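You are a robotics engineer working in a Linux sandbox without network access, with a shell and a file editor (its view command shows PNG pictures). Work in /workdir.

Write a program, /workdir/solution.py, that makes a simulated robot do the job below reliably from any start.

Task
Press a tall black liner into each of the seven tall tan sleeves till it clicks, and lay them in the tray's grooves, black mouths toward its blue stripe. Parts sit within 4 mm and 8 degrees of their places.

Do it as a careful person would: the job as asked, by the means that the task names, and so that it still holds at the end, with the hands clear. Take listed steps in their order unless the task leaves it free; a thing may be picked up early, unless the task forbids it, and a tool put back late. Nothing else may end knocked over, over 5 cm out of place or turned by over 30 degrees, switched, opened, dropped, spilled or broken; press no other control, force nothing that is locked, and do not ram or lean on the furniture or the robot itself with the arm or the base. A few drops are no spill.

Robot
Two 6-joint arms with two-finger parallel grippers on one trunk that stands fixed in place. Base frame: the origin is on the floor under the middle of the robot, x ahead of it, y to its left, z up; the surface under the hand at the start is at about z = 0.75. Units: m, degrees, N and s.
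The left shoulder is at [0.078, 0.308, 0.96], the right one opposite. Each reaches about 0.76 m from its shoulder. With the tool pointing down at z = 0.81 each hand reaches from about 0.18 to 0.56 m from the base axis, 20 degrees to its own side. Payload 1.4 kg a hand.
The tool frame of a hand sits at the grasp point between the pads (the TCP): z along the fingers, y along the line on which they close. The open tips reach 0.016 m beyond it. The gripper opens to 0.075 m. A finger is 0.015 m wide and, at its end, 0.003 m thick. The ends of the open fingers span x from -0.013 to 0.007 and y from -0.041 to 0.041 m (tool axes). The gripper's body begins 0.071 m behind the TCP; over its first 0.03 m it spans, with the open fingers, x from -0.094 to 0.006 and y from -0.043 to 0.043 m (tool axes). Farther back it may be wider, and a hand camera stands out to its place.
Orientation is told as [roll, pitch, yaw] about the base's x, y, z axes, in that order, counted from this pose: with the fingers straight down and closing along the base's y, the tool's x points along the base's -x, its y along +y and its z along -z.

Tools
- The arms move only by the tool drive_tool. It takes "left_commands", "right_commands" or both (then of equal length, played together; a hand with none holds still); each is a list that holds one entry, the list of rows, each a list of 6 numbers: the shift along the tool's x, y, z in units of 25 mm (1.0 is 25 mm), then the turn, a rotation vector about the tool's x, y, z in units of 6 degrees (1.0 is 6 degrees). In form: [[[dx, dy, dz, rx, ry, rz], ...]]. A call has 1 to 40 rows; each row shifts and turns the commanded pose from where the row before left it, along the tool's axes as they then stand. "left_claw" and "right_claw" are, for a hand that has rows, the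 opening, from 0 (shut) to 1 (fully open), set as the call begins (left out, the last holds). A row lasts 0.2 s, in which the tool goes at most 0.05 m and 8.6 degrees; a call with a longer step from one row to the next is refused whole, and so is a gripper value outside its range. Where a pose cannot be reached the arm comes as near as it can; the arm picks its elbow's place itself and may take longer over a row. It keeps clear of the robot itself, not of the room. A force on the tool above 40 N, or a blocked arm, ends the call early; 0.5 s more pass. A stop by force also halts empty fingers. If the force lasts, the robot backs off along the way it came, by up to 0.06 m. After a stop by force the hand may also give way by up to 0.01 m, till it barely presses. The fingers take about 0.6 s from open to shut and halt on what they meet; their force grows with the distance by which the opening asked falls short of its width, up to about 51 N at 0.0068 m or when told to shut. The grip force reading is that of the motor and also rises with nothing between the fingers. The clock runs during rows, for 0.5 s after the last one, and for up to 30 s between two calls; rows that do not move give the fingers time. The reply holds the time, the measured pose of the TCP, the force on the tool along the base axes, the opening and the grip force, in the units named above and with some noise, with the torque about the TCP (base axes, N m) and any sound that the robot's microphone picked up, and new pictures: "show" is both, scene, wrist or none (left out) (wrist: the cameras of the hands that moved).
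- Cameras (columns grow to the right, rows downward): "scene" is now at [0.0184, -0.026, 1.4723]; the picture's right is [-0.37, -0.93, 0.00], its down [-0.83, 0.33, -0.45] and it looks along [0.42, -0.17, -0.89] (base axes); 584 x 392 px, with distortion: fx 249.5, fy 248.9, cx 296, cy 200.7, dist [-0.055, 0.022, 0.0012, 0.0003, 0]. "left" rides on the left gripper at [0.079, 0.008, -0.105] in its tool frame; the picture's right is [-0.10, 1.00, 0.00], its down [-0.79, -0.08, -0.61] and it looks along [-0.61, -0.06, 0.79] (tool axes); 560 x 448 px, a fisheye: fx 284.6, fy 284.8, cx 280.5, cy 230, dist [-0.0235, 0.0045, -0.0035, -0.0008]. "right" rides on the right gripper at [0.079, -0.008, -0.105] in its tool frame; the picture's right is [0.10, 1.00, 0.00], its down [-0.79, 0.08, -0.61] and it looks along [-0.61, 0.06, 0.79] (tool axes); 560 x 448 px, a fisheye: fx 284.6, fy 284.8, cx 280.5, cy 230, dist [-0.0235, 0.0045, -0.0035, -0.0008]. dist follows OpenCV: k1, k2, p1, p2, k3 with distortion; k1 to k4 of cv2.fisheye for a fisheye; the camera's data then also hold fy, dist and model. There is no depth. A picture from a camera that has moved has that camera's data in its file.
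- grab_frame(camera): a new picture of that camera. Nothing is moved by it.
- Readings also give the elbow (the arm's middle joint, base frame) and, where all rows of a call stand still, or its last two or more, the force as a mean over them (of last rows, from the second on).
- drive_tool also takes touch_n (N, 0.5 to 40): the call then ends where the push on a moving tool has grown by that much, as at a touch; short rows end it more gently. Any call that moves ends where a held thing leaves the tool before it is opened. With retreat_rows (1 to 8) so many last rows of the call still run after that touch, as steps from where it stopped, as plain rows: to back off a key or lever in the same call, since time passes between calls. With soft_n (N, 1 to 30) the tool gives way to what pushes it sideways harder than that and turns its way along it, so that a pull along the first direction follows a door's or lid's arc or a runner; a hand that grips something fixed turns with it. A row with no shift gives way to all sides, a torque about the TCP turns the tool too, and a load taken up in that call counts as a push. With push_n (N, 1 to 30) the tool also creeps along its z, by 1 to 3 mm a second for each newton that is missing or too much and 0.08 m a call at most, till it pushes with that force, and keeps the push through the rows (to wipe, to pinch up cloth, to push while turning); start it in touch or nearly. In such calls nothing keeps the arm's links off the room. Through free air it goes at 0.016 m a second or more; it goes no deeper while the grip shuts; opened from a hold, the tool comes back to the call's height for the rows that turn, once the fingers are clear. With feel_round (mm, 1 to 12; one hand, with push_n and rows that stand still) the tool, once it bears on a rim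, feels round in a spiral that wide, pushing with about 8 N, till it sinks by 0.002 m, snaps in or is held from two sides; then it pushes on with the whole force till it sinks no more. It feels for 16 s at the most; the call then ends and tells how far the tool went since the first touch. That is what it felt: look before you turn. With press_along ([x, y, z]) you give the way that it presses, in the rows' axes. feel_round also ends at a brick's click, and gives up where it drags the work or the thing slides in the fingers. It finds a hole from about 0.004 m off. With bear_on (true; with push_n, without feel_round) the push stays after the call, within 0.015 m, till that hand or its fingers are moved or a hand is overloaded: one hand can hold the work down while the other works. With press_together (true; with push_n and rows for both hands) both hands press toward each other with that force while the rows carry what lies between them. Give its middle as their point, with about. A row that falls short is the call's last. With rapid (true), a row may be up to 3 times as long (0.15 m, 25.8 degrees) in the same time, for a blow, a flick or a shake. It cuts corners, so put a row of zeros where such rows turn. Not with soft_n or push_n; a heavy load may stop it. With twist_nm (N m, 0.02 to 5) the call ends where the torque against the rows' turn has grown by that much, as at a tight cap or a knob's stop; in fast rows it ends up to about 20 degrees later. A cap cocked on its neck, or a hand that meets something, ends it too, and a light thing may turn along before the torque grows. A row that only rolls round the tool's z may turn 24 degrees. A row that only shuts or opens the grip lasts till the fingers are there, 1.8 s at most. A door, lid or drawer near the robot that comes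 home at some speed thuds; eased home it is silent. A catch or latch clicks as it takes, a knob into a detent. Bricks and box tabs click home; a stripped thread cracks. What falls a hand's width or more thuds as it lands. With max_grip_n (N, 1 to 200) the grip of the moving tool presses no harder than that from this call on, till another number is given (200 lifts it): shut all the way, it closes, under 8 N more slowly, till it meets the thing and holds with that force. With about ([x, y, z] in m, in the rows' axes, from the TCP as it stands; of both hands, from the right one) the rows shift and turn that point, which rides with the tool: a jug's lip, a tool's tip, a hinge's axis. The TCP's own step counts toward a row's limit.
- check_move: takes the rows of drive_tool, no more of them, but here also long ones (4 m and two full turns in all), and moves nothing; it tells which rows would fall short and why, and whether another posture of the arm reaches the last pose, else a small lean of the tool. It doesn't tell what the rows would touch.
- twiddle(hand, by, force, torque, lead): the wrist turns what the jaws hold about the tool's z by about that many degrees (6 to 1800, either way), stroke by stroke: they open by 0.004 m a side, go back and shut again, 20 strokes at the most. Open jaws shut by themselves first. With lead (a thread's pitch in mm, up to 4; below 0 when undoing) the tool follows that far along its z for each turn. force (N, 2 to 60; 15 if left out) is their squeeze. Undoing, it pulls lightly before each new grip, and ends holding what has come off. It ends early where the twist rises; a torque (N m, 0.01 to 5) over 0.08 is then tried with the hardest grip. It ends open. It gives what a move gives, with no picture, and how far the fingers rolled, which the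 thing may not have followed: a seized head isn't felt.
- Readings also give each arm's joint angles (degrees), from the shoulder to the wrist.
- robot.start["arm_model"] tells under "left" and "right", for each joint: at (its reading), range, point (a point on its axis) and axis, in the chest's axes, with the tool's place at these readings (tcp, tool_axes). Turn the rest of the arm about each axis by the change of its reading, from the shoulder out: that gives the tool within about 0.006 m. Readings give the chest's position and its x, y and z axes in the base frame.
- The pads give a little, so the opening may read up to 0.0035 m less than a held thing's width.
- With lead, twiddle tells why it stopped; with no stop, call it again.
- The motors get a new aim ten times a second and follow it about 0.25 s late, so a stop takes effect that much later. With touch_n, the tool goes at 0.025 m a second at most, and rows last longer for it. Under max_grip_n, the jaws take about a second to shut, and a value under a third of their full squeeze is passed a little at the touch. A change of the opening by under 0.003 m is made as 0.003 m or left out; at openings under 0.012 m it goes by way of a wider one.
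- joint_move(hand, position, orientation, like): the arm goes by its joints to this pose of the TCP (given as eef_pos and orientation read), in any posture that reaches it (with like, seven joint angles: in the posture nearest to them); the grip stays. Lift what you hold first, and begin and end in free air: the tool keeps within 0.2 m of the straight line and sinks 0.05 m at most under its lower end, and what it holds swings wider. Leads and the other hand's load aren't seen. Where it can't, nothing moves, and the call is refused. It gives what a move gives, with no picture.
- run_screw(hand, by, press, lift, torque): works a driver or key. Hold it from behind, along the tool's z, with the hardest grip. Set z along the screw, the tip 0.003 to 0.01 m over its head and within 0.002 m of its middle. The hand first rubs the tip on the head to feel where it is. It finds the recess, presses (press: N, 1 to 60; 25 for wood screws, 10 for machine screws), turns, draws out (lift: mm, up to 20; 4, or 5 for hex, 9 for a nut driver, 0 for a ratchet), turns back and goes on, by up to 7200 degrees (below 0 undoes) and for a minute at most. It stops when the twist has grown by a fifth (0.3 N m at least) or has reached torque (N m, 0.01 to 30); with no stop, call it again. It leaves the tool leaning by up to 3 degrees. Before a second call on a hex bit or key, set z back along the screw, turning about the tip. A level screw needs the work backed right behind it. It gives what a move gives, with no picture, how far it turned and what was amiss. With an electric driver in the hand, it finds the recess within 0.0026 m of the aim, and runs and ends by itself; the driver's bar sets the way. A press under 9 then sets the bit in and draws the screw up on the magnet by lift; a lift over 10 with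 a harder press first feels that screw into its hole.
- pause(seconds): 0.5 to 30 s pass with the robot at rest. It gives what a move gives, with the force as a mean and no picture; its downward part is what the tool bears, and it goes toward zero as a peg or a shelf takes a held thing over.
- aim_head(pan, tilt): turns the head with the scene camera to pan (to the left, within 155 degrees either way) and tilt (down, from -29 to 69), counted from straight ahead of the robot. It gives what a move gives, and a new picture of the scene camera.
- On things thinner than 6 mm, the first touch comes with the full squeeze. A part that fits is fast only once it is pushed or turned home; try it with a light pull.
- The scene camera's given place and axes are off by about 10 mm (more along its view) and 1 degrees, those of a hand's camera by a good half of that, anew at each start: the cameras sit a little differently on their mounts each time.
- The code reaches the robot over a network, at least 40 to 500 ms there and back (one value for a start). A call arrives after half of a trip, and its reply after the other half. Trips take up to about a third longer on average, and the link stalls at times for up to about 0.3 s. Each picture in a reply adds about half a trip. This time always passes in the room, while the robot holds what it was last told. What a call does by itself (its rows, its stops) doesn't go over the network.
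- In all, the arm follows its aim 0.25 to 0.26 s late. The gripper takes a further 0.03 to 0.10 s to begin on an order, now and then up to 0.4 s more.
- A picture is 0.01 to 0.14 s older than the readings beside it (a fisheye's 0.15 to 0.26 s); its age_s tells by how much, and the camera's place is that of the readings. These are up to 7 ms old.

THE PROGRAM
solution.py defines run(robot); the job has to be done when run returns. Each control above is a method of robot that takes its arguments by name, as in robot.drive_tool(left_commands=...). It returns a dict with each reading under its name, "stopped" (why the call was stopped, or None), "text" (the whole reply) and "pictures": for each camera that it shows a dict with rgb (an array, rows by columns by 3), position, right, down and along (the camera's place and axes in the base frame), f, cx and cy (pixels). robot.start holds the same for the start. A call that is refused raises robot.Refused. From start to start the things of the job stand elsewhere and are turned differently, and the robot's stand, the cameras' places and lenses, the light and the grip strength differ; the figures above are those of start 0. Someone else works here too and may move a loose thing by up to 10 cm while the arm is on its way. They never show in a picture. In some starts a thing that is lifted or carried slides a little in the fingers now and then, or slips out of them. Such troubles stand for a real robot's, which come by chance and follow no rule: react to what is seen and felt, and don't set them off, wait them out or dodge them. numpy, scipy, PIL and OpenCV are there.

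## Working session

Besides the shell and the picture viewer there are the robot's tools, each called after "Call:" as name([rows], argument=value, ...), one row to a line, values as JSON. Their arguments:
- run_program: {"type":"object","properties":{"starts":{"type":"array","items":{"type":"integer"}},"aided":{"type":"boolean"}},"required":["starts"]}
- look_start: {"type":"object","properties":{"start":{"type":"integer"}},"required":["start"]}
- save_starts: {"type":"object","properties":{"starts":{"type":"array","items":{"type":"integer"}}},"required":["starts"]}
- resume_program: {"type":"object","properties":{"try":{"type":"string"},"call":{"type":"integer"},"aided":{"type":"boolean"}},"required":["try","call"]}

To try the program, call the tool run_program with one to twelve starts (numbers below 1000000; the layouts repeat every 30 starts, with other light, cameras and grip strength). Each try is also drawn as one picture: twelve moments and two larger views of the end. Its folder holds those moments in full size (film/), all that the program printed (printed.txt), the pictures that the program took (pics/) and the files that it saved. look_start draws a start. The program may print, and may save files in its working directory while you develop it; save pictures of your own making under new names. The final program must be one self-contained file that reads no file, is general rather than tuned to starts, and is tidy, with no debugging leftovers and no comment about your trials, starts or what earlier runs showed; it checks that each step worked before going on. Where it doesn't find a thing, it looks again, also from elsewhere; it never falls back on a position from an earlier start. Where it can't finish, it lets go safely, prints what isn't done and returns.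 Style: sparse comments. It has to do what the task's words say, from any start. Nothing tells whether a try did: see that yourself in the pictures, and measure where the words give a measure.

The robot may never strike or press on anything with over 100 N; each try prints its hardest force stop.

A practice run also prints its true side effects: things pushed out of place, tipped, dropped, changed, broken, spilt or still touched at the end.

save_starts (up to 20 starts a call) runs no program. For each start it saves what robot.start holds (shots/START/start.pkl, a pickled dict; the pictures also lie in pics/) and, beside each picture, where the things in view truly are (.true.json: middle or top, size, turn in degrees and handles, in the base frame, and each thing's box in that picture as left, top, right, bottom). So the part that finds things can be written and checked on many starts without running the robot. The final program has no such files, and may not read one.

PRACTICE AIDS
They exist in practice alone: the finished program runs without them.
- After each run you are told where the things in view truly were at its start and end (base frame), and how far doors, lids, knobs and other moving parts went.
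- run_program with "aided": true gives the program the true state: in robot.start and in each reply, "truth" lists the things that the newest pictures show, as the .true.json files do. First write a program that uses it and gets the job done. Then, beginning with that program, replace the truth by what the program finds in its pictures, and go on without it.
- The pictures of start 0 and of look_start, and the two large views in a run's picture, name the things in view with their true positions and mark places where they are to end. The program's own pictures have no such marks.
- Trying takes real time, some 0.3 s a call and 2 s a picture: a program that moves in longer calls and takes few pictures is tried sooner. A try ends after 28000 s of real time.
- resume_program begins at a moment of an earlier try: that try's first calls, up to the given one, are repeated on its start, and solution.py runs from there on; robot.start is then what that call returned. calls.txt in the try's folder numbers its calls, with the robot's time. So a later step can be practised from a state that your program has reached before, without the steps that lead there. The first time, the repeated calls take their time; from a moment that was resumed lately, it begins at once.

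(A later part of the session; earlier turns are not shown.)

```bash
cd /workdir; ls; ls dev; wc -l src/*.py; cat mk.sh
```

```text
__pycache__
dev
lay.py
mk.sh
pics
runs
shots
solution.py
src
src_v1
start0
view
_e.py
_t.py
a1.py
a10.py
a11.py
a12.py
a2.py
a3.py
a4.py
a5.py
a6.py
a7.py
a8.py
a9.py
base.py
c1.py
cal30.pkl
cam.py
common.py
crop.py
e1.py
e2.py
e3.py
e4.py
e5.py
g1.py
h1.py
h2.py
h3.py
h4.py
h5.py
harness.py
k1.py
k2.py
k3.py
k4.py
kin.py
l1.py
l2.py
lib.py
lim.pkl
m1.py
p1.py
pic.py
q1.py
r1.py
r2.py
r3.py
r4.py
rec.py
sheet.py
stiff.py
sub.py
sumup.sh
t1.py
t10.py
t11.py
t12.py
t13.py
t14.py
t15.py
t2.py
t3.py
t4.py
t5.py
t6.py
t7.py
t8.py
t9.py
x1.py
x10.py
x11.py
x2.py
x3.py
x4.py
x5.py
x6.py
x7.py
x8.py
x9.py
  153 src/m0_geom.py
  448 src/m1_view.py
  206 src/m2_parts.py
  237 src/m3_room.py
  192 src/m4_arm.py
  129 src/m5_look.py
  167 src/m6_hand.py
  353 src/m7_job.py
 1885 total
#!/bin/sh
cd /workdir; cat src/m*.py dev/harness.py dev/common.py dev/$1.py > solution.py
echo "RESUME, UNSURE = ('$2', ${3:-0}, ${4:-0}), ${5:-0}" >> solution.py
python -m py_compile solution.py
```

```bash
cd /workdir; cat src/m0_geom.py src/m1_view.py
```

```text
"""Presses a liner into each of seven sleeves and lays the cases in the grooved tray.

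The arms' readings are off by degrees, so both arms are first calibrated with their hand cameras
against the tray, the rack and the nest. Poses are 4x4 matrices in a frame whose table top is at TABLE.
"""
import cv2
import numpy as np
from scipy.spatial.transform import Rotation

WANTED = 7
TABLE = 0.75
EX, EY, UP = np.eye(3)
DEG = np.pi / 180


class Trouble(Exception):
    """A step did not work, so the bench has to be looked over again."""


class Stopped(Trouble):
    """The robot has cut a move short."""


class Slid(Trouble):
    """The held part has shifted in the fingers, so its way has to be planned again."""


# ---------------------------------------------------------------- geometry

def unit(v):
    v = np.asarray(v, float)
    return v / (np.linalg.norm(v, axis=-1, keepdims=True) + 1e-12)


def norm(v):
    return np.linalg.norm(v, axis=-1)


def dot(a, b):
    return np.sum(np.multiply(a, b), axis=-1)


def rot(v):
    v = np.asarray(v, float)
    return Rotation.from_rotvec(v.reshape(-1, 3)).as_matrix().reshape(v.shape[:-1] + (3, 3))


def rotvec(R):
    return Rotation.from_matrix(R.reshape(-1, 3, 3)).as_rotvec().reshape(R.shape[:-2] + (3,))


def about(axis, angle):
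    return rot(np.asarray(angle, float)[..., None] * axis)


def pose(R=np.eye(3), p=np.zeros(3)):
    R, p = np.asarray(R, float), np.asarray(p, float)
    T = np.zeros(np.broadcast_shapes(R.shape[:-2], p.shape[:-1]) + (4, 4))
    T[..., :3, :3], T[..., :3, 3], T[..., 3, 3] = R, p, 1
    return T


def inverse(T):
    R = np.swapaxes(T[..., :3, :3], -1, -2)
    return pose(R, -turned(R, T[..., :3, 3]))


def turned(R, v):
    return np.einsum('...ij,...j->...i', R[..., :3, :3], v)


def carried(T, points):
    return points @ np.swapaxes(T[..., :3, :3], -1, -2) + T[..., None, :3, 3]


def shifted(T, d):
    return pose(T[..., :3, :3], T[..., :3, 3] + d)


def twist(x):
    return pose(rot(x[..., 3:6]), x[..., :3])


def between(A, B, t):
    t = np.asarray(t, float)[..., None]
    return pose(A[:3, :3] @ rot(t * rotvec(A[:3, :3].T @ B[:3, :3])), A[:3, 3] + t * (B[:3, 3] - A[:3, 3]))


def heading(yaw):
    return np.stack([np.cos(yaw), np.sin(yaw), np.zeros_like(yaw)], -1)


def frame_of(axis, centre=np.zeros(3)):
    """A pose with z along the axis; unless that is steep, y is level and x points up."""
    y = unit(np.cross(axis, UP if abs(axis[2]) < 0.9 else EX))
    return pose(np.stack([np.cross(y, axis), y, axis], 1), centre)


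def grid(*axes):
    return np.stack(np.meshgrid(*axes, indexing='ij'), -1).reshape(-1, len(axes))


# ---------------------------------------------------------------- arm kinematics

DOWNWARD = np.diag([-1.0, 1.0, -1.0])
FLANGE = np.array([[0.0, 0, 1], [0, 1, 0], [-1, 0, 0]])
HIP, UPPER_ARM, FOREARM, WRIST = 0.02, 0.264, np.array([0.245, 0, 0.06]), 0.0741
WRIST_TO_TCP = np.array([0.044, 0, 0.1663])
LOWEST = np.array([-145, -88, -88, -88, -88, -118]) * DEG
HIGHEST = np.array([145, 118, 85, 88, 88, 118]) * DEG


def chain(q):
    """Elbow, wrist pitch joint, wrist frame and tool pose in the shoulder's frame."""
    swing = about(UP, q[..., 0])
    R1, R2, R3 = (swing @ about(EY, np.sum(q[..., 1:k], -1)) for k in (2, 3, 4))
    elbow = HIP * swing[..., 0] + UPPER_ARM * R1[..., 2]
    pitch = elbow + R2 @ FOREARM
    wrist = pose(R3, pitch + WRIST * R3[..., 0])
    R = R3 @ about(UP, q[..., 4]) @ about(EX, q[..., 5]) @ FLANGE
    return elbow, pitch, wrist, pose(R, wrist[..., :3, 3] + R @ WRIST_TO_TCP)


def forward(q):
    return chain(q)[3]


def backward(T):
    """Joint angles with the elbow up, and the reach that is left over."""
    w = T[..., :3, 3] - T[..., :3, :3] @ WRIST_TO_TCP
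    swing = np.arctan2(w[..., 1], w[..., 0])
    M = about(UP, -swing) @ T[..., :3, :3] @ FLANGE.T
    pitch = np.arctan2(-M[..., 2, 0], M[..., 0, 0])
    pitch = np.where(pitch < -np.pi / 2, pitch + 2 * np.pi, pitch)
    r = np.hypot(w[..., 0], w[..., 1]) - HIP - WRIST * np.cos(pitch)
    z = w[..., 2] + WRIST * np.sin(pitch)
    span, fore = np.hypot(r, z), norm(FOREARM)
    bend = np.arccos(np.clip((span ** 2 - UPPER_ARM ** 2 - fore ** 2) / (2 * UPPER_ARM * fore), -1, 1))
    shoulder = np.arctan2(r, z) - np.arctan2(fore * np.sin(bend), UPPER_ARM + fore * np.cos(bend))
    elbow = bend - np.arctan2(FOREARM[0], FOREARM[2])
    q = [swing, shoulder, elbow, pitch - shoulder - elbow,
         np.arcsin(np.clip(M[..., 1, 0], -1, 1)), np.arctan2(-M[..., 1, 2], M[..., 1, 1])]
    return np.stack(q, -1), UPPER_ARM + fore - span


def read_joints(reply, side):
    q = (np.delete(reply[side + '_joint angles'], 2) - np.array([0, 0, 90, 0, 90, 0])) * DEG
    return q * ([1, 1, 1, 1, -1, 1] if side == 'right' else [-1, 1, 1, 1, 1, -1])


def read_pose(reply, side):
    R = Rotation.from_euler('xyz', reply[side + '_orientation'], degrees=True).as_matrix()
    return pose(R @ DOWNWARD, reply[side + '_eef_pos'])


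# ---------------------------------------------------------------- pictures and edge fits

FINGER_BACK = np.array([[6.9, 3.1, 14], [6.8, 4.3, 8], [6.8, 5.7, 0], [6.7, 7.5, -10], [6.9, 11.4, -20],
                        [6.9, 15.6, -30], [6.8, 20.0, -40], [7.1, 23.6, -50]]) / 1000
FINGER_SLOPE = np.array([[-10.1, 0.1, 10], [-19.2, 0.3, 0], [-28.9, 1.0, -10], [-37.6, 1.6, -20],
                         [-46.2, 2.1, -30]]) / 1000
FINGER_END = np.array([[7, 0, 16], [7, 3, 16], [-4, 0, 16], [-4, 3, 16]]) / 1000
FINGER_ROOT = np.array([[7, 25, -58], [7, 26, -68], [7, 3, -68], [-62, 3, -45], [-62, 25, -68]]) / 1000


def on_finger(points, opening, side):
    return (points + EY * opening / 2) * [1, side, 1]


def finger_pieces(opening):
    pieces = (np.vstack([FINGER_END, FINGER_BACK[:4], FINGER_SLOPE[:3]]),
              np.vstack([FINGER_BACK[3:], FINGER_SLOPE[2:], FINGER_ROOT]))
    return [on_finger(piece, opening, side) for side in (-1, 1) for piece in pieces]


def finger_edges(opening):
    rows = []
    for side in (-1, 1):
        for line, outward in ((FINGER_BACK, side), (FINGER_SLOPE, -side)):
            line = on_finger(line, opening, side)
            rows += [(a + t * (b - a), unit(b - a), outward * EY) for a, b in zip(line, line[1:]) for t in (0.25, 0.75)]
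        rows += 4 * [(on_finger(FINGER_END[:2].mean(0), opening, side), EY, np.array([0.6, 0, 0.8]))]
    return np.swapaxes(np.array(rows), 0, 1)


def sample(image, uv):
    flat = np.asarray(uv, np.float32).reshape(-1, 2)
    count = len(flat)
    flat = np.vstack([flat, np.zeros((-count % 1024 + 1024, 2), np.float32)]).reshape(-1, 1024, 2)
    values = cv2.remap(image, flat, None, cv2.INTER_LINEAR).reshape((-1,) + image.shape[2:])
    return values[:count].reshape(np.shape(uv)[:-1] + image.shape[2:])


def linearised(misfit, x, scale):
    """Robust normal equations of a function that takes a batch of parameter vectors."""
    r = misfit(x + np.vstack([np.zeros(len(x)), 1e-6 * np.eye(len(x))]))
    J = (r[1:] - r[0]) / 1e-6
    weighted = J / (scale ** 2 + 2 * r[0] ** 2)
    return weighted @ J.T, weighted @ r[0]


class View:
    """A hand camera's picture. T is the camera's pose and tool the hand's; the pixels in unmasked show
    neither arm, those in free show nothing that the arms hold either."""

    def __init__(self, arm, reply, in_the_way=(), loads=()):
        picture = reply['pictures'][arm.side]
        self.arm, self.opening = arm, reply[arm.side + '_opening']
        self.joints, self.rest = arm.readings(reply)
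        self.slack = np.zeros(6)
        self.focal = np.array([picture['f'], picture['fy']])
        self.middle = np.array([picture['cx'], picture['cy']])
        self.lens = np.r_[np.asarray(picture['dist'], float)[::-1], 1]
        self.rgb = cv2.GaussianBlur(picture['rgb'].astype(np.float32), (0, 0), 0.7)
        self.red, _, blue = cv2.split(self.rgb)
        self.light = np.maximum(self.red, blue)
        self.warmth, self.dark = self.red - blue, -self.light
        self.marks, self.finger_marks = {}, None
        self.in_the_way, self.loads = in_the_way, loads
        self.place()
        level = np.median(self.light[self.free > 0])
        self.black = np.clip(2.7 - 3.7 * self.light / level, 0, 1) * np.clip(2.6 - 7 * np.ptp(self.rgb, axis=2) / (self.light + 12), 0, 1)
        self.tan = np.clip(4 * self.warmth / (self.red + 20) - 0.6, 0, 1)
        self.either = np.maximum(self.black, self.tan)

    def place(self, margin=3):
        self.tool = self.arm.true_pose(self.joints + self.slack) @ self.rest
        self.T = self.tool @ self.arm.mount()
        self.lit = np.zeros(self.red.shape, np.uint8)
        cv2.circle(self.lit, tuple(int(c) for c in self.middle), int(1.06 * self.focal[0]), 1, -1)
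        self.lit[:2], self.lit[-2:], self.lit[:, :2], self.lit[:, -2:] = 0, 0, 0, 0
        hands, loads = np.zeros((2,) + self.lit.shape, np.uint8)
        for piece in [*finger_pieces(self.opening), grid([-0.07, 0.007], np.linspace(-0.05, 0.05, 7), [-0.066, -0.09])]:
            self.fill(hands, carried(self.tool, piece))
        hands[int(self.pixels(carried(self.tool, np.array([[0.007, 0, -0.075]])))[0, 1]):] = 1
        for mask, pieces in ((hands, self.in_the_way), (loads, self.loads)):
            for piece in pieces:
                if unit(piece.mean(0) - self.T[:3, 3]) @ self.T[:3, 2] > 0.2:
                    self.fill(mask, piece)
        disc = cv2.getStructuringElement(cv2.MORPH_ELLIPSE, (2 * margin + 1,) * 2)
        self.unmasked = (self.lit & (1 - cv2.dilate(hands, disc))).astype(np.float32)
        self.free = self.unmasked * (1 - cv2.dilate(loads, disc))

    def fill(self, mask, points, value=1):
        cv2.fillConvexPoly(mask, cv2.convexHull(np.round(self.pixels(points)).astype(np.int32)), value)

    def pixels(self, points, T=None):
        q = carried(inverse(self.T if T is None else T), np.asarray(points))
        r = np.hypot(q[..., 0], q[..., 1]) + 1e-12
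        angle = np.minimum(np.arctan2(r, q[..., 2]), 1.4)
        return self.middle + self.focal * q[..., :2] * (angle * np.polyval(self.lens, angle ** 2) / r)[..., None]

    def values(self, image, points):
        return sample(image, self.pixels(points))

    def sees(self, points):
        return self.values(self.free, points) > 0.99

    def across(self, points, tangents, outward):
        """The pixels of edge points and their unit normals, pointing out of the thing."""
        at = self.pixels(points)
        normal = unit(self.pixels(points + 1e-4 * tangents) - at)[..., ::-1] * [1, -1]
        return at, normal * np.where(dot(normal, self.pixels(points + 1e-4 * outward) - at) < 0, -1, 1)[..., None]

    def edges(self, image, at, normal, reach, least, mask=None, likeness=None):
        """Seeks along each normal where the image falls most, and with it the likeness if one is given.
        Gives: in view, found, and the pixel."""
        steps = np.arange(-reach - 1, reach + 1.01, 0.5)
        line = at[:, None] + normal[:, None] * steps[:, None]
        along = normal[:, None, ::-1] * [1, -1]
        profile = (sample(image, line - along) + sample(image, line) + sample(image, line + along)) / 3
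        free = sample(self.free if mask is None else mask, line) > 0.99
        fall, weight = profile[:, :-2] - profile[:, 2:], np.ones((len(at), len(steps) - 2))
        if likeness is not None:
            inner, outer = (sample(likeness, line[:, 1:-1] + d * normal[:, None]) for d in (-2.5, 2.5))
            weight = inner * (1 - outer)
        fall = fall * (free[:, :-2] & free[:, 2:])
        crest = fall >= 0.98 * cv2.dilate(fall, np.ones((1, 3), np.uint8))
        best = np.clip(np.argmax(fall * crest * weight * (1 - 0.4 * (steps[1:-1] / reach) ** 2), 1), 1, len(steps) - 4)
        rows = np.arange(len(at))
        a, b, c = (fall[rows, best + k] for k in (-1, 0, 1))
        offset = steps[best + 1] + np.clip(0.25 * (a - c) / np.minimum(a - 2 * b + c, -1e-6), -0.5, 0.5)
        seen = free[:, len(steps) // 2 - 2:len(steps) // 2 + 3].all(1)
        found = seen & (b * weight[rows, best] > least) & (b > 0.9 * np.maximum(a, c)) & (np.minimum(a, c) > 0)
        return seen, found, at + normal * offset[:, None]


# ---------------------------------------------------------------- the fixtures

def rectangle(x, y, half_x, half_y, sign=1):
    rows = []
    for side in (-1, 1):
        rows += [((x + side * half_x, y + t, 0), sign * side * EX) for t in spaced(half_y)]
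        rows += [((x + t, y + side * half_y, 0), sign * side * EY) for t in spaced(half_x)]
    return rows


def spaced(half, step=0.007):
    return np.linspace(0.003 - half, half - 0.003, max(2, int(2 * half / step)))


def hole(x, y, radius):
    return [((x + radius * d[0], y + radius * d[1], 0), -d) for d in heading(np.arange(8) * np.pi / 4)]


class Fixture:
    """A bright block on the table, known by the edges of its top. where is (x, y, yaw)."""

    def __init__(self, half, height, inner_edges, loose=True):
        self.half, self.top, self.loose = np.array(half), TABLE + height, loose
        outline = rectangle(0, 0, *half)
        self.points, self.outward = np.swapaxes(np.array(outline + inner_edges, float), 0, 1)
        self.outline = np.arange(len(self.points)) < len(outline)
        ends = np.abs(self.outward[:, 0]) > 0.5
        self.groups = [g for g in (self.outline & ends, self.outline & ~ends, ~self.outline) if g.any()]
        self.where = None

    def frame(self, where=None):
        where = self.where if where is None else where
        return pose(about(UP, where[..., 2]), where * [1, 1, 0] + self.top * UP)

    def across(self, view):
        T = self.frame()
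        outward = turned(T, self.outward)
        return view.across(carried(T, self.points), np.cross(UP, outward), outward)

    def guesses(self, view, scales=(1,)):
        """The likeliest places in a picture, from a template match on its top view."""
        cell, corner = 0.003, np.array([0.08, -0.62])
        xy = corner + cell * np.moveaxis(np.mgrid[:250, :380], 0, -1)
        uv = view.pixels(np.dstack([xy, np.full(xy.shape[:2], self.top)]))
        free = (sample(view.free, uv) > 0.99).astype(np.float32)
        bright = np.log(sample(view.red, uv) + 25)
        bright = cv2.GaussianBlur(np.clip(bright - np.median(bright[free > 0]), 0, 0.6) * free, (0, 0), 1)
        bright += 0.3 * (1 - cv2.GaussianBlur(free, (0, 0), 1))
        size = int(norm(self.half) * 1.25 / cell) + 4
        depths = np.where(self.outline, 0.005, 0.003)[:, None]
        best, choice = np.full(free.shape, -1, np.float32), np.zeros(free.shape + (2,))
        for scale, yaw in grid(scales, np.arange(-180, 180, 4) * DEG):
            kernel = np.zeros((2 * size + 1,) * 2, np.float32)
            for sign in (-1, 1):
                p = (self.points + sign * depths * self.outward) @ about(UP, yaw).T * scale
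                np.add.at(kernel, tuple(np.round(p[:, :2] / cell).astype(int).T + size), -sign / len(p))
            score = cv2.filter2D(bright, -1, kernel)
            choice[score > best] = yaw, scale
            best = np.maximum(best, score)
        for _ in range(4):
            i, j = np.unravel_index(np.argmax(best), best.shape)
            yield np.r_[xy[i, j], choice[i, j, 0]]
            best[max(i - 8, 0):i + 9, max(j - 8, 0):j + 9] = -1


def fixtures():
    """The tray's stripe lies toward its own -y."""
    holes = [(x, 0.026) for x in (-0.078, -0.026, 0.026, 0.078)] + [(x, -0.026) for x in (-0.052, 0, 0.052)]
    return (Fixture((0.165, 0.05), 0.012, rectangle(0, -0.0418, 0.158, 0.0046, -1)),
            Fixture((0.104, 0.052), 0.016, [e for x, y in holes for e in hole(x, y, 0.0107)]),
            Fixture((0.0297, 0.0297), 0.018, [], loose=False))


# ---------------------------------------------------------------- calibration

ARM_DOUBT = np.r_[[0.012] * 3, [1.5 * DEG] * 3, [2 * DEG] * 3, [4 * DEG] * 3, [0.007] * 3, [0.7 * DEG] * 3,
                  [0.5 * DEG] * 4]
SLACK = np.array([0.1, 0.08, 0.08, 0.15, 0.15, 0.15]) * DEG


class ArmModel:
    """Turns readings into true poses. errors: base (6), joint zeros (6), camera mount (6), sag (4)."""

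    def __init__(self, start, side):
        self.side, self.sign = side, 1 if side == 'left' else -1
        chest = pose(np.array(start['chest axes']).T, start['chest position'])
        self.shoulder = chest @ pose(p=[0.06, 0.3 * self.sign, 0])
        self.errors = np.zeros(len(ARM_DOUBT))
        picture = start['pictures'][side]
        axes = Rotation.from_matrix(np.array([picture[k] for k in ('right', 'down', 'along')]).T).as_matrix()
        self.nominal_mount = inverse(read_pose(start, side)) @ pose(axes, picture['position'])

    def readings(self, reply):
        """The joint angles, and the small pose that makes up for their rounding."""
        q = read_joints(reply, self.side)
        return q, inverse(self.shoulder @ forward(q)) @ read_pose(reply, self.side)

    def bent(self, q, errors):
        pitch = np.cumsum(q[..., 1:4], -1)
        fore, hand = np.cos(pitch[..., 1]), np.cos(pitch[..., 2]) * np.cos(q[..., 4])
        load = np.stack([np.sin(pitch[..., 0]) + fore - 1.2, fore - 0.7, hand - 0.3,
                         np.sin(pitch[..., 2]) * np.sin(q[..., 4])], -1)
        return errors[..., 6:12] + (errors[..., 18:22] * load) @ np.eye(6)[1:5]

    def true_pose(self, q, errors=None):
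        errors = self.errors if errors is None else errors
        return self.shoulder @ twist(errors[..., :6]) @ forward(q + self.bent(q, errors))

    def joints_for(self, T):
        q, spare = backward(inverse(self.shoulder @ twist(self.errors[:6])) @ T)
        return q - self.bent(q - self.errors[6:12], self.errors), spare

    def mount(self, errors=None):
        return self.nominal_mount @ twist((self.errors if errors is None else errors)[..., 12:18])


class Calibration:
    """A filter over both arms' errors and the fixtures' places, fed with the edges in every picture."""

    def __init__(self, arms, room):
        self.arms, self.fixtures, self.hider = arms, room.fixtures, room.hider
        doubt = np.r_[ARM_DOUBT, ARM_DOUBT, np.ones(3 * len(self.fixtures))]
        self.mean, self.covariance = np.zeros(len(doubt)), np.diag(doubt ** 2)
        self.latest, self.ready = self.covariance.copy(), False

    def slots(self, thing):
        size = len(ARM_DOUBT)
        if thing in self.arms:
            return size * self.arms.index(thing) + np.arange(size)
        return 2 * size + 3 * self.fixtures.index(thing) + np.arange(3)

    def state(self):
        return np.concatenate([a.errors for a in self.arms]
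                              + [np.zeros(3) if f.where is None else f.where for f in self.fixtures])

    def adopt(self, x):
        for arm in self.arms:
            arm.errors = x[self.slots(arm)].copy()
        for fixture in self.known():
            fixture.where = x[self.slots(fixture)].copy()

    def known(self):
        return [f for f in self.fixtures if f.where is not None]

    def restart(self, fixture, where):
        slots = self.slots(fixture)
        fixture.where, self.mean[slots] = where.copy(), where
        self.covariance[slots], self.covariance[:, slots] = 0, 0
        self.covariance[slots, slots] = [0.01, 0.01, 1]

    def misfit(self, view):
        arm, size = view.arm, len(ARM_DOUBT)

        def residuals(x):
            mount = arm.mount(x[:, :size])
            camera = arm.true_pose(view.joints + x[:, -6:], x[:, :size]) @ view.rest @ mount
            parts = [np.zeros((len(x), 0))]
            for fixture, (chosen, at, normal) in view.marks.items():
                k = size + 3 * self.fixtures.index(fixture)
                points = carried(fixture.frame(x[:, k:k + 3]), fixture.points[chosen])
                parts.append(dot(view.pixels(points, camera) - at, normal))
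            if view.finger_marks:
                points, at, normal = view.finger_marks
                parts.append(dot(view.pixels(points, mount) - at, normal))
            return np.hstack(parts)
        return residuals

    def solve(self, views, scale=0.7, rounds=2, keep=False):
        size = len(self.mean)
        x = np.concatenate([self.state()] + [v.slack for v in views])
        prior = np.diag(np.r_[np.zeros(size), np.tile(SLACK ** -2, len(views))])
        prior[:size, :size] = np.linalg.inv(self.covariance)
        for _ in range(rounds):
            H, g = prior.copy(), prior @ (x - np.r_[self.mean, np.zeros(len(x) - size)])
            for k, view in enumerate(views):
                slots = np.r_[self.slots(view.arm), 2 * len(ARM_DOUBT):size, size + 6 * k + np.arange(6)]
                H_view, g_view = linearised(self.misfit(view), x[slots], scale)
                H[np.ix_(slots, slots)] += H_view
                g[slots] += g_view
            x = x - np.linalg.solve(H, g)
        self.adopt(x)
        for k, view in enumerate(views):
            view.slack = x[size + 6 * k:][:6]
            view.place()
        self.latest = np.linalg.inv(H)[:size, :size]
        if keep:
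            self.mean, self.covariance = x[:size], self.latest.copy()

    def pin(self):
        """Ties the frame to the fixtures as they now lie, so that it doesn't drift away from the parts."""
        slots = np.concatenate([self.slots(f) for f in self.fixtures])
        information = np.linalg.inv(self.covariance)
        information[slots, slots] += np.tile([0.0001, 0.0001, 0.001], len(self.fixtures)) ** -2
        self.covariance = np.linalg.inv(information)
        self.latest, self.ready = self.covariance.copy(), True

    def doubt(self, arm, q):
        """How far off the things in a picture may appear at these joint angles (m)."""
        slots, size = self.slots(arm), len(ARM_DOUBT)
        errors = arm.errors + np.vstack([np.zeros(size), 1e-6 * np.eye(size)])
        spots = carried(arm.true_pose(q[..., None, :], errors) @ arm.mount(errors), 0.12 * np.array([[-1, -1, 2], [1, -1, 2]]))
        J = (spots[..., 1:, :, :] - spots[..., :1, :, :]).reshape(q.shape[:-1] + (size, 6)) / 1e-6
        known = [s for f in self.known()[:1] for s in self.slots(f)]
        covariance = self.latest[np.ix_(slots, slots)]
        if known:
            link = self.latest[np.ix_(slots, known)]
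            covariance = covariance - link @ np.linalg.solve(self.latest[np.ix_(known, known)], link.T)
        return np.sqrt(np.einsum('...ik,ij,...jk->...', J, covariance, J) / 2)

    def clear(self, view, fixture):
        """Which of a fixture's edge points are neither hidden nor seen at a grazing angle."""
        points = carried(fixture.frame(), fixture.points)
        return (unit(view.T[:3, 3] - points)[:, 2] > 0.25) & ~self.hider(fixture)(view, points)

    def mark(self, view, reach, fixtures):
        """Finds the fixtures' edges. Gives for each how many are in view and the share that lies as foreseen."""
        view.marks, result = {}, {}
        for fixture in fixtures:
            at, normal = fixture.across(view)
            seen, found, pixel = view.edges(view.red, at, normal, reach, 5)
            seen &= self.clear(view, fixture)
            found &= seen
            view.marks[fixture] = found, pixel[found], normal[found]
            good = found & (norm(pixel - at) < 0.9)
            shares = [(good[g].sum() + 2) / (seen[g].sum() + 2) + 0.15 for g in fixture.groups]
            result[fixture] = seen.mean(), min(good.sum() / max(seen.sum(), 1), *shares)
        return result

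    def lock(self, view, fixtures, reaches, others=()):
        for reach in reaches:
            self.mark(view, reach, fixtures)
            self.solve([*others, view], max(0.7, reach / 3))
        return self.mark(view, 2, fixtures)

    def aim(self, view, span):
        """Turns the camera's assumed pose until the known fixtures roughly cover their pictures."""
        points, outward = (np.vstack([f(x) for x in self.known()])[::2] for f in (
            lambda x: carried(x.frame(), x.points[x.outline]), lambda x: turned(x.frame(), x.outward[x.outline])))
        image, pivot = cv2.GaussianBlur(np.log(view.red + 25), (0, 0), 2), pose(p=0.13 * UP)
        for step in (span / 6, span / 18):
            tries = view.T @ pivot @ pose(rot(grid(*[np.arange(-6, 7) * step] * 3))) @ inverse(pivot)
            inner, outer = (view.pixels(points + d * outward, tries) for d in (-0.004, 0.004))
            fall = np.clip(sample(image, inner) - sample(image, outer), -0.3, 0.5)
            view.T = tries[np.argmax(np.sum(fall * sample(view.free, inner) * sample(view.free, outer), 1))]

    def find_fingers(self, view):
        points, tangents, outward = finger_edges(view.opening)
        arm, slots = view.arm, self.slots(view.arm)
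        lit = view.lit.astype(np.float32)
        if view.finger_marks is None and self.covariance[slots[12], slots[12]] > 0.003 ** 2:
            tries = arm.mount() @ pose(p=grid(*[np.arange(-10, 11) * 0.002] * 2, np.arange(-4, 5) * 0.005))
            inner, outer = (view.pixels(points + d * outward, tries) for d in (-0.0015, 0.0015))
            fall = np.minimum(np.log(sample(view.light, outer) + 15) - np.log(sample(view.light, inner) + 15), 0.8)
            mount = tries[np.argmax(np.sum(fall - sample(view.light, inner) / 200, 1))]
        else:
            mount = arm.mount()
        for reach in (5, 3, 2):
            view.tool = view.T @ inverse(mount)
            at, normal = view.across(carried(view.tool, points), turned(view.tool, tangents), turned(view.tool, outward))
            _, found, pixel = view.edges(view.dark, at, normal, reach, 5, lit)
            view.finger_marks = points[found], pixel[found], normal[found]
            H, g = linearised(lambda x: dot(view.pixels(points[found], mount @ twist(x)) - pixel[found], normal[found]),
                              np.zeros(6), reach / 3)
            mount = mount @ twist(-np.linalg.solve(H + np.diag(ARM_DOUBT[12:18] ** -2), g))
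        return mount

    def snapshot(self, views):
        """Gives a function that undoes what is learnt from now on."""
        state, places = self.state(), [f.where for f in self.fixtures]
        beliefs = self.mean.copy(), self.covariance.copy(), self.latest.copy()
        fits = [(v, v.slack.copy(), dict(v.marks)) for v in views]

        def undo():
            self.adopt(state)
            self.mean, self.covariance, self.latest = (b.copy() for b in beliefs)
            for fixture, where in zip(self.fixtures, places):
                fixture.where = where
            for view, slack, marks in fits:
                view.slack, view.marks = slack.copy(), dict(marks)
                view.place()
        return undo

    def find(self, fixture, view, others=(), scales=(1,)):
        """Seeks a fixture anywhere in the picture."""
        undo = self.snapshot([*others, view])
        rest = [f for f in view.marks if f is not fixture]
        for where in list(fixture.guesses(view, scales)):
            self.restart(fixture, where)
            for other in others:
                other.marks.pop(fixture, None)
            in_view, share = self.lock(view, rest + [fixture], (9, 6, 4, 3, 2), others)[fixture]
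            if in_view > 0.5 and share > 0.75 and all(view.marks[fixture][0][g].sum() > 7 for g in fixture.groups):
                return True
            undo()
        return False

    def locate(self, view, others=()):
        """Fits the view to the fixtures that it shows. Gives those that aren't where they should be."""
        undo = self.snapshot([*others, view])
        doubt = self.doubt(view.arm, view.joints)
        shown = [f for f, (in_view, _) in self.mark(view, 2, self.known()).items() if in_view > 0.15 or doubt > 0.01]
        amiss = []
        for span in (0, 5 * DEG, 14 * DEG)[:2 + (doubt > 0.005)] if shown else ():
            if span:
                self.aim(view, span)
            result = self.lock(view, shown, (9, 6, 4, 3, 2) if doubt > 0.003 else (5, 3, 2), others)
            good = [f for f, (in_view, share) in result.items() if in_view > 0.15 and share > 0.7]
            amiss = [f for f, (in_view, share) in result.items() if in_view > 0.4 and share < 0.5 and f.loose]
            if good and (doubt < 0.005 or (not amiss and sum(result[f][0] for f in good if f.loose) > 0.55)):
                self.lock(view, good, (2,), others)
                return amiss
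            undo()
        view.marks = {}
        return amiss
```

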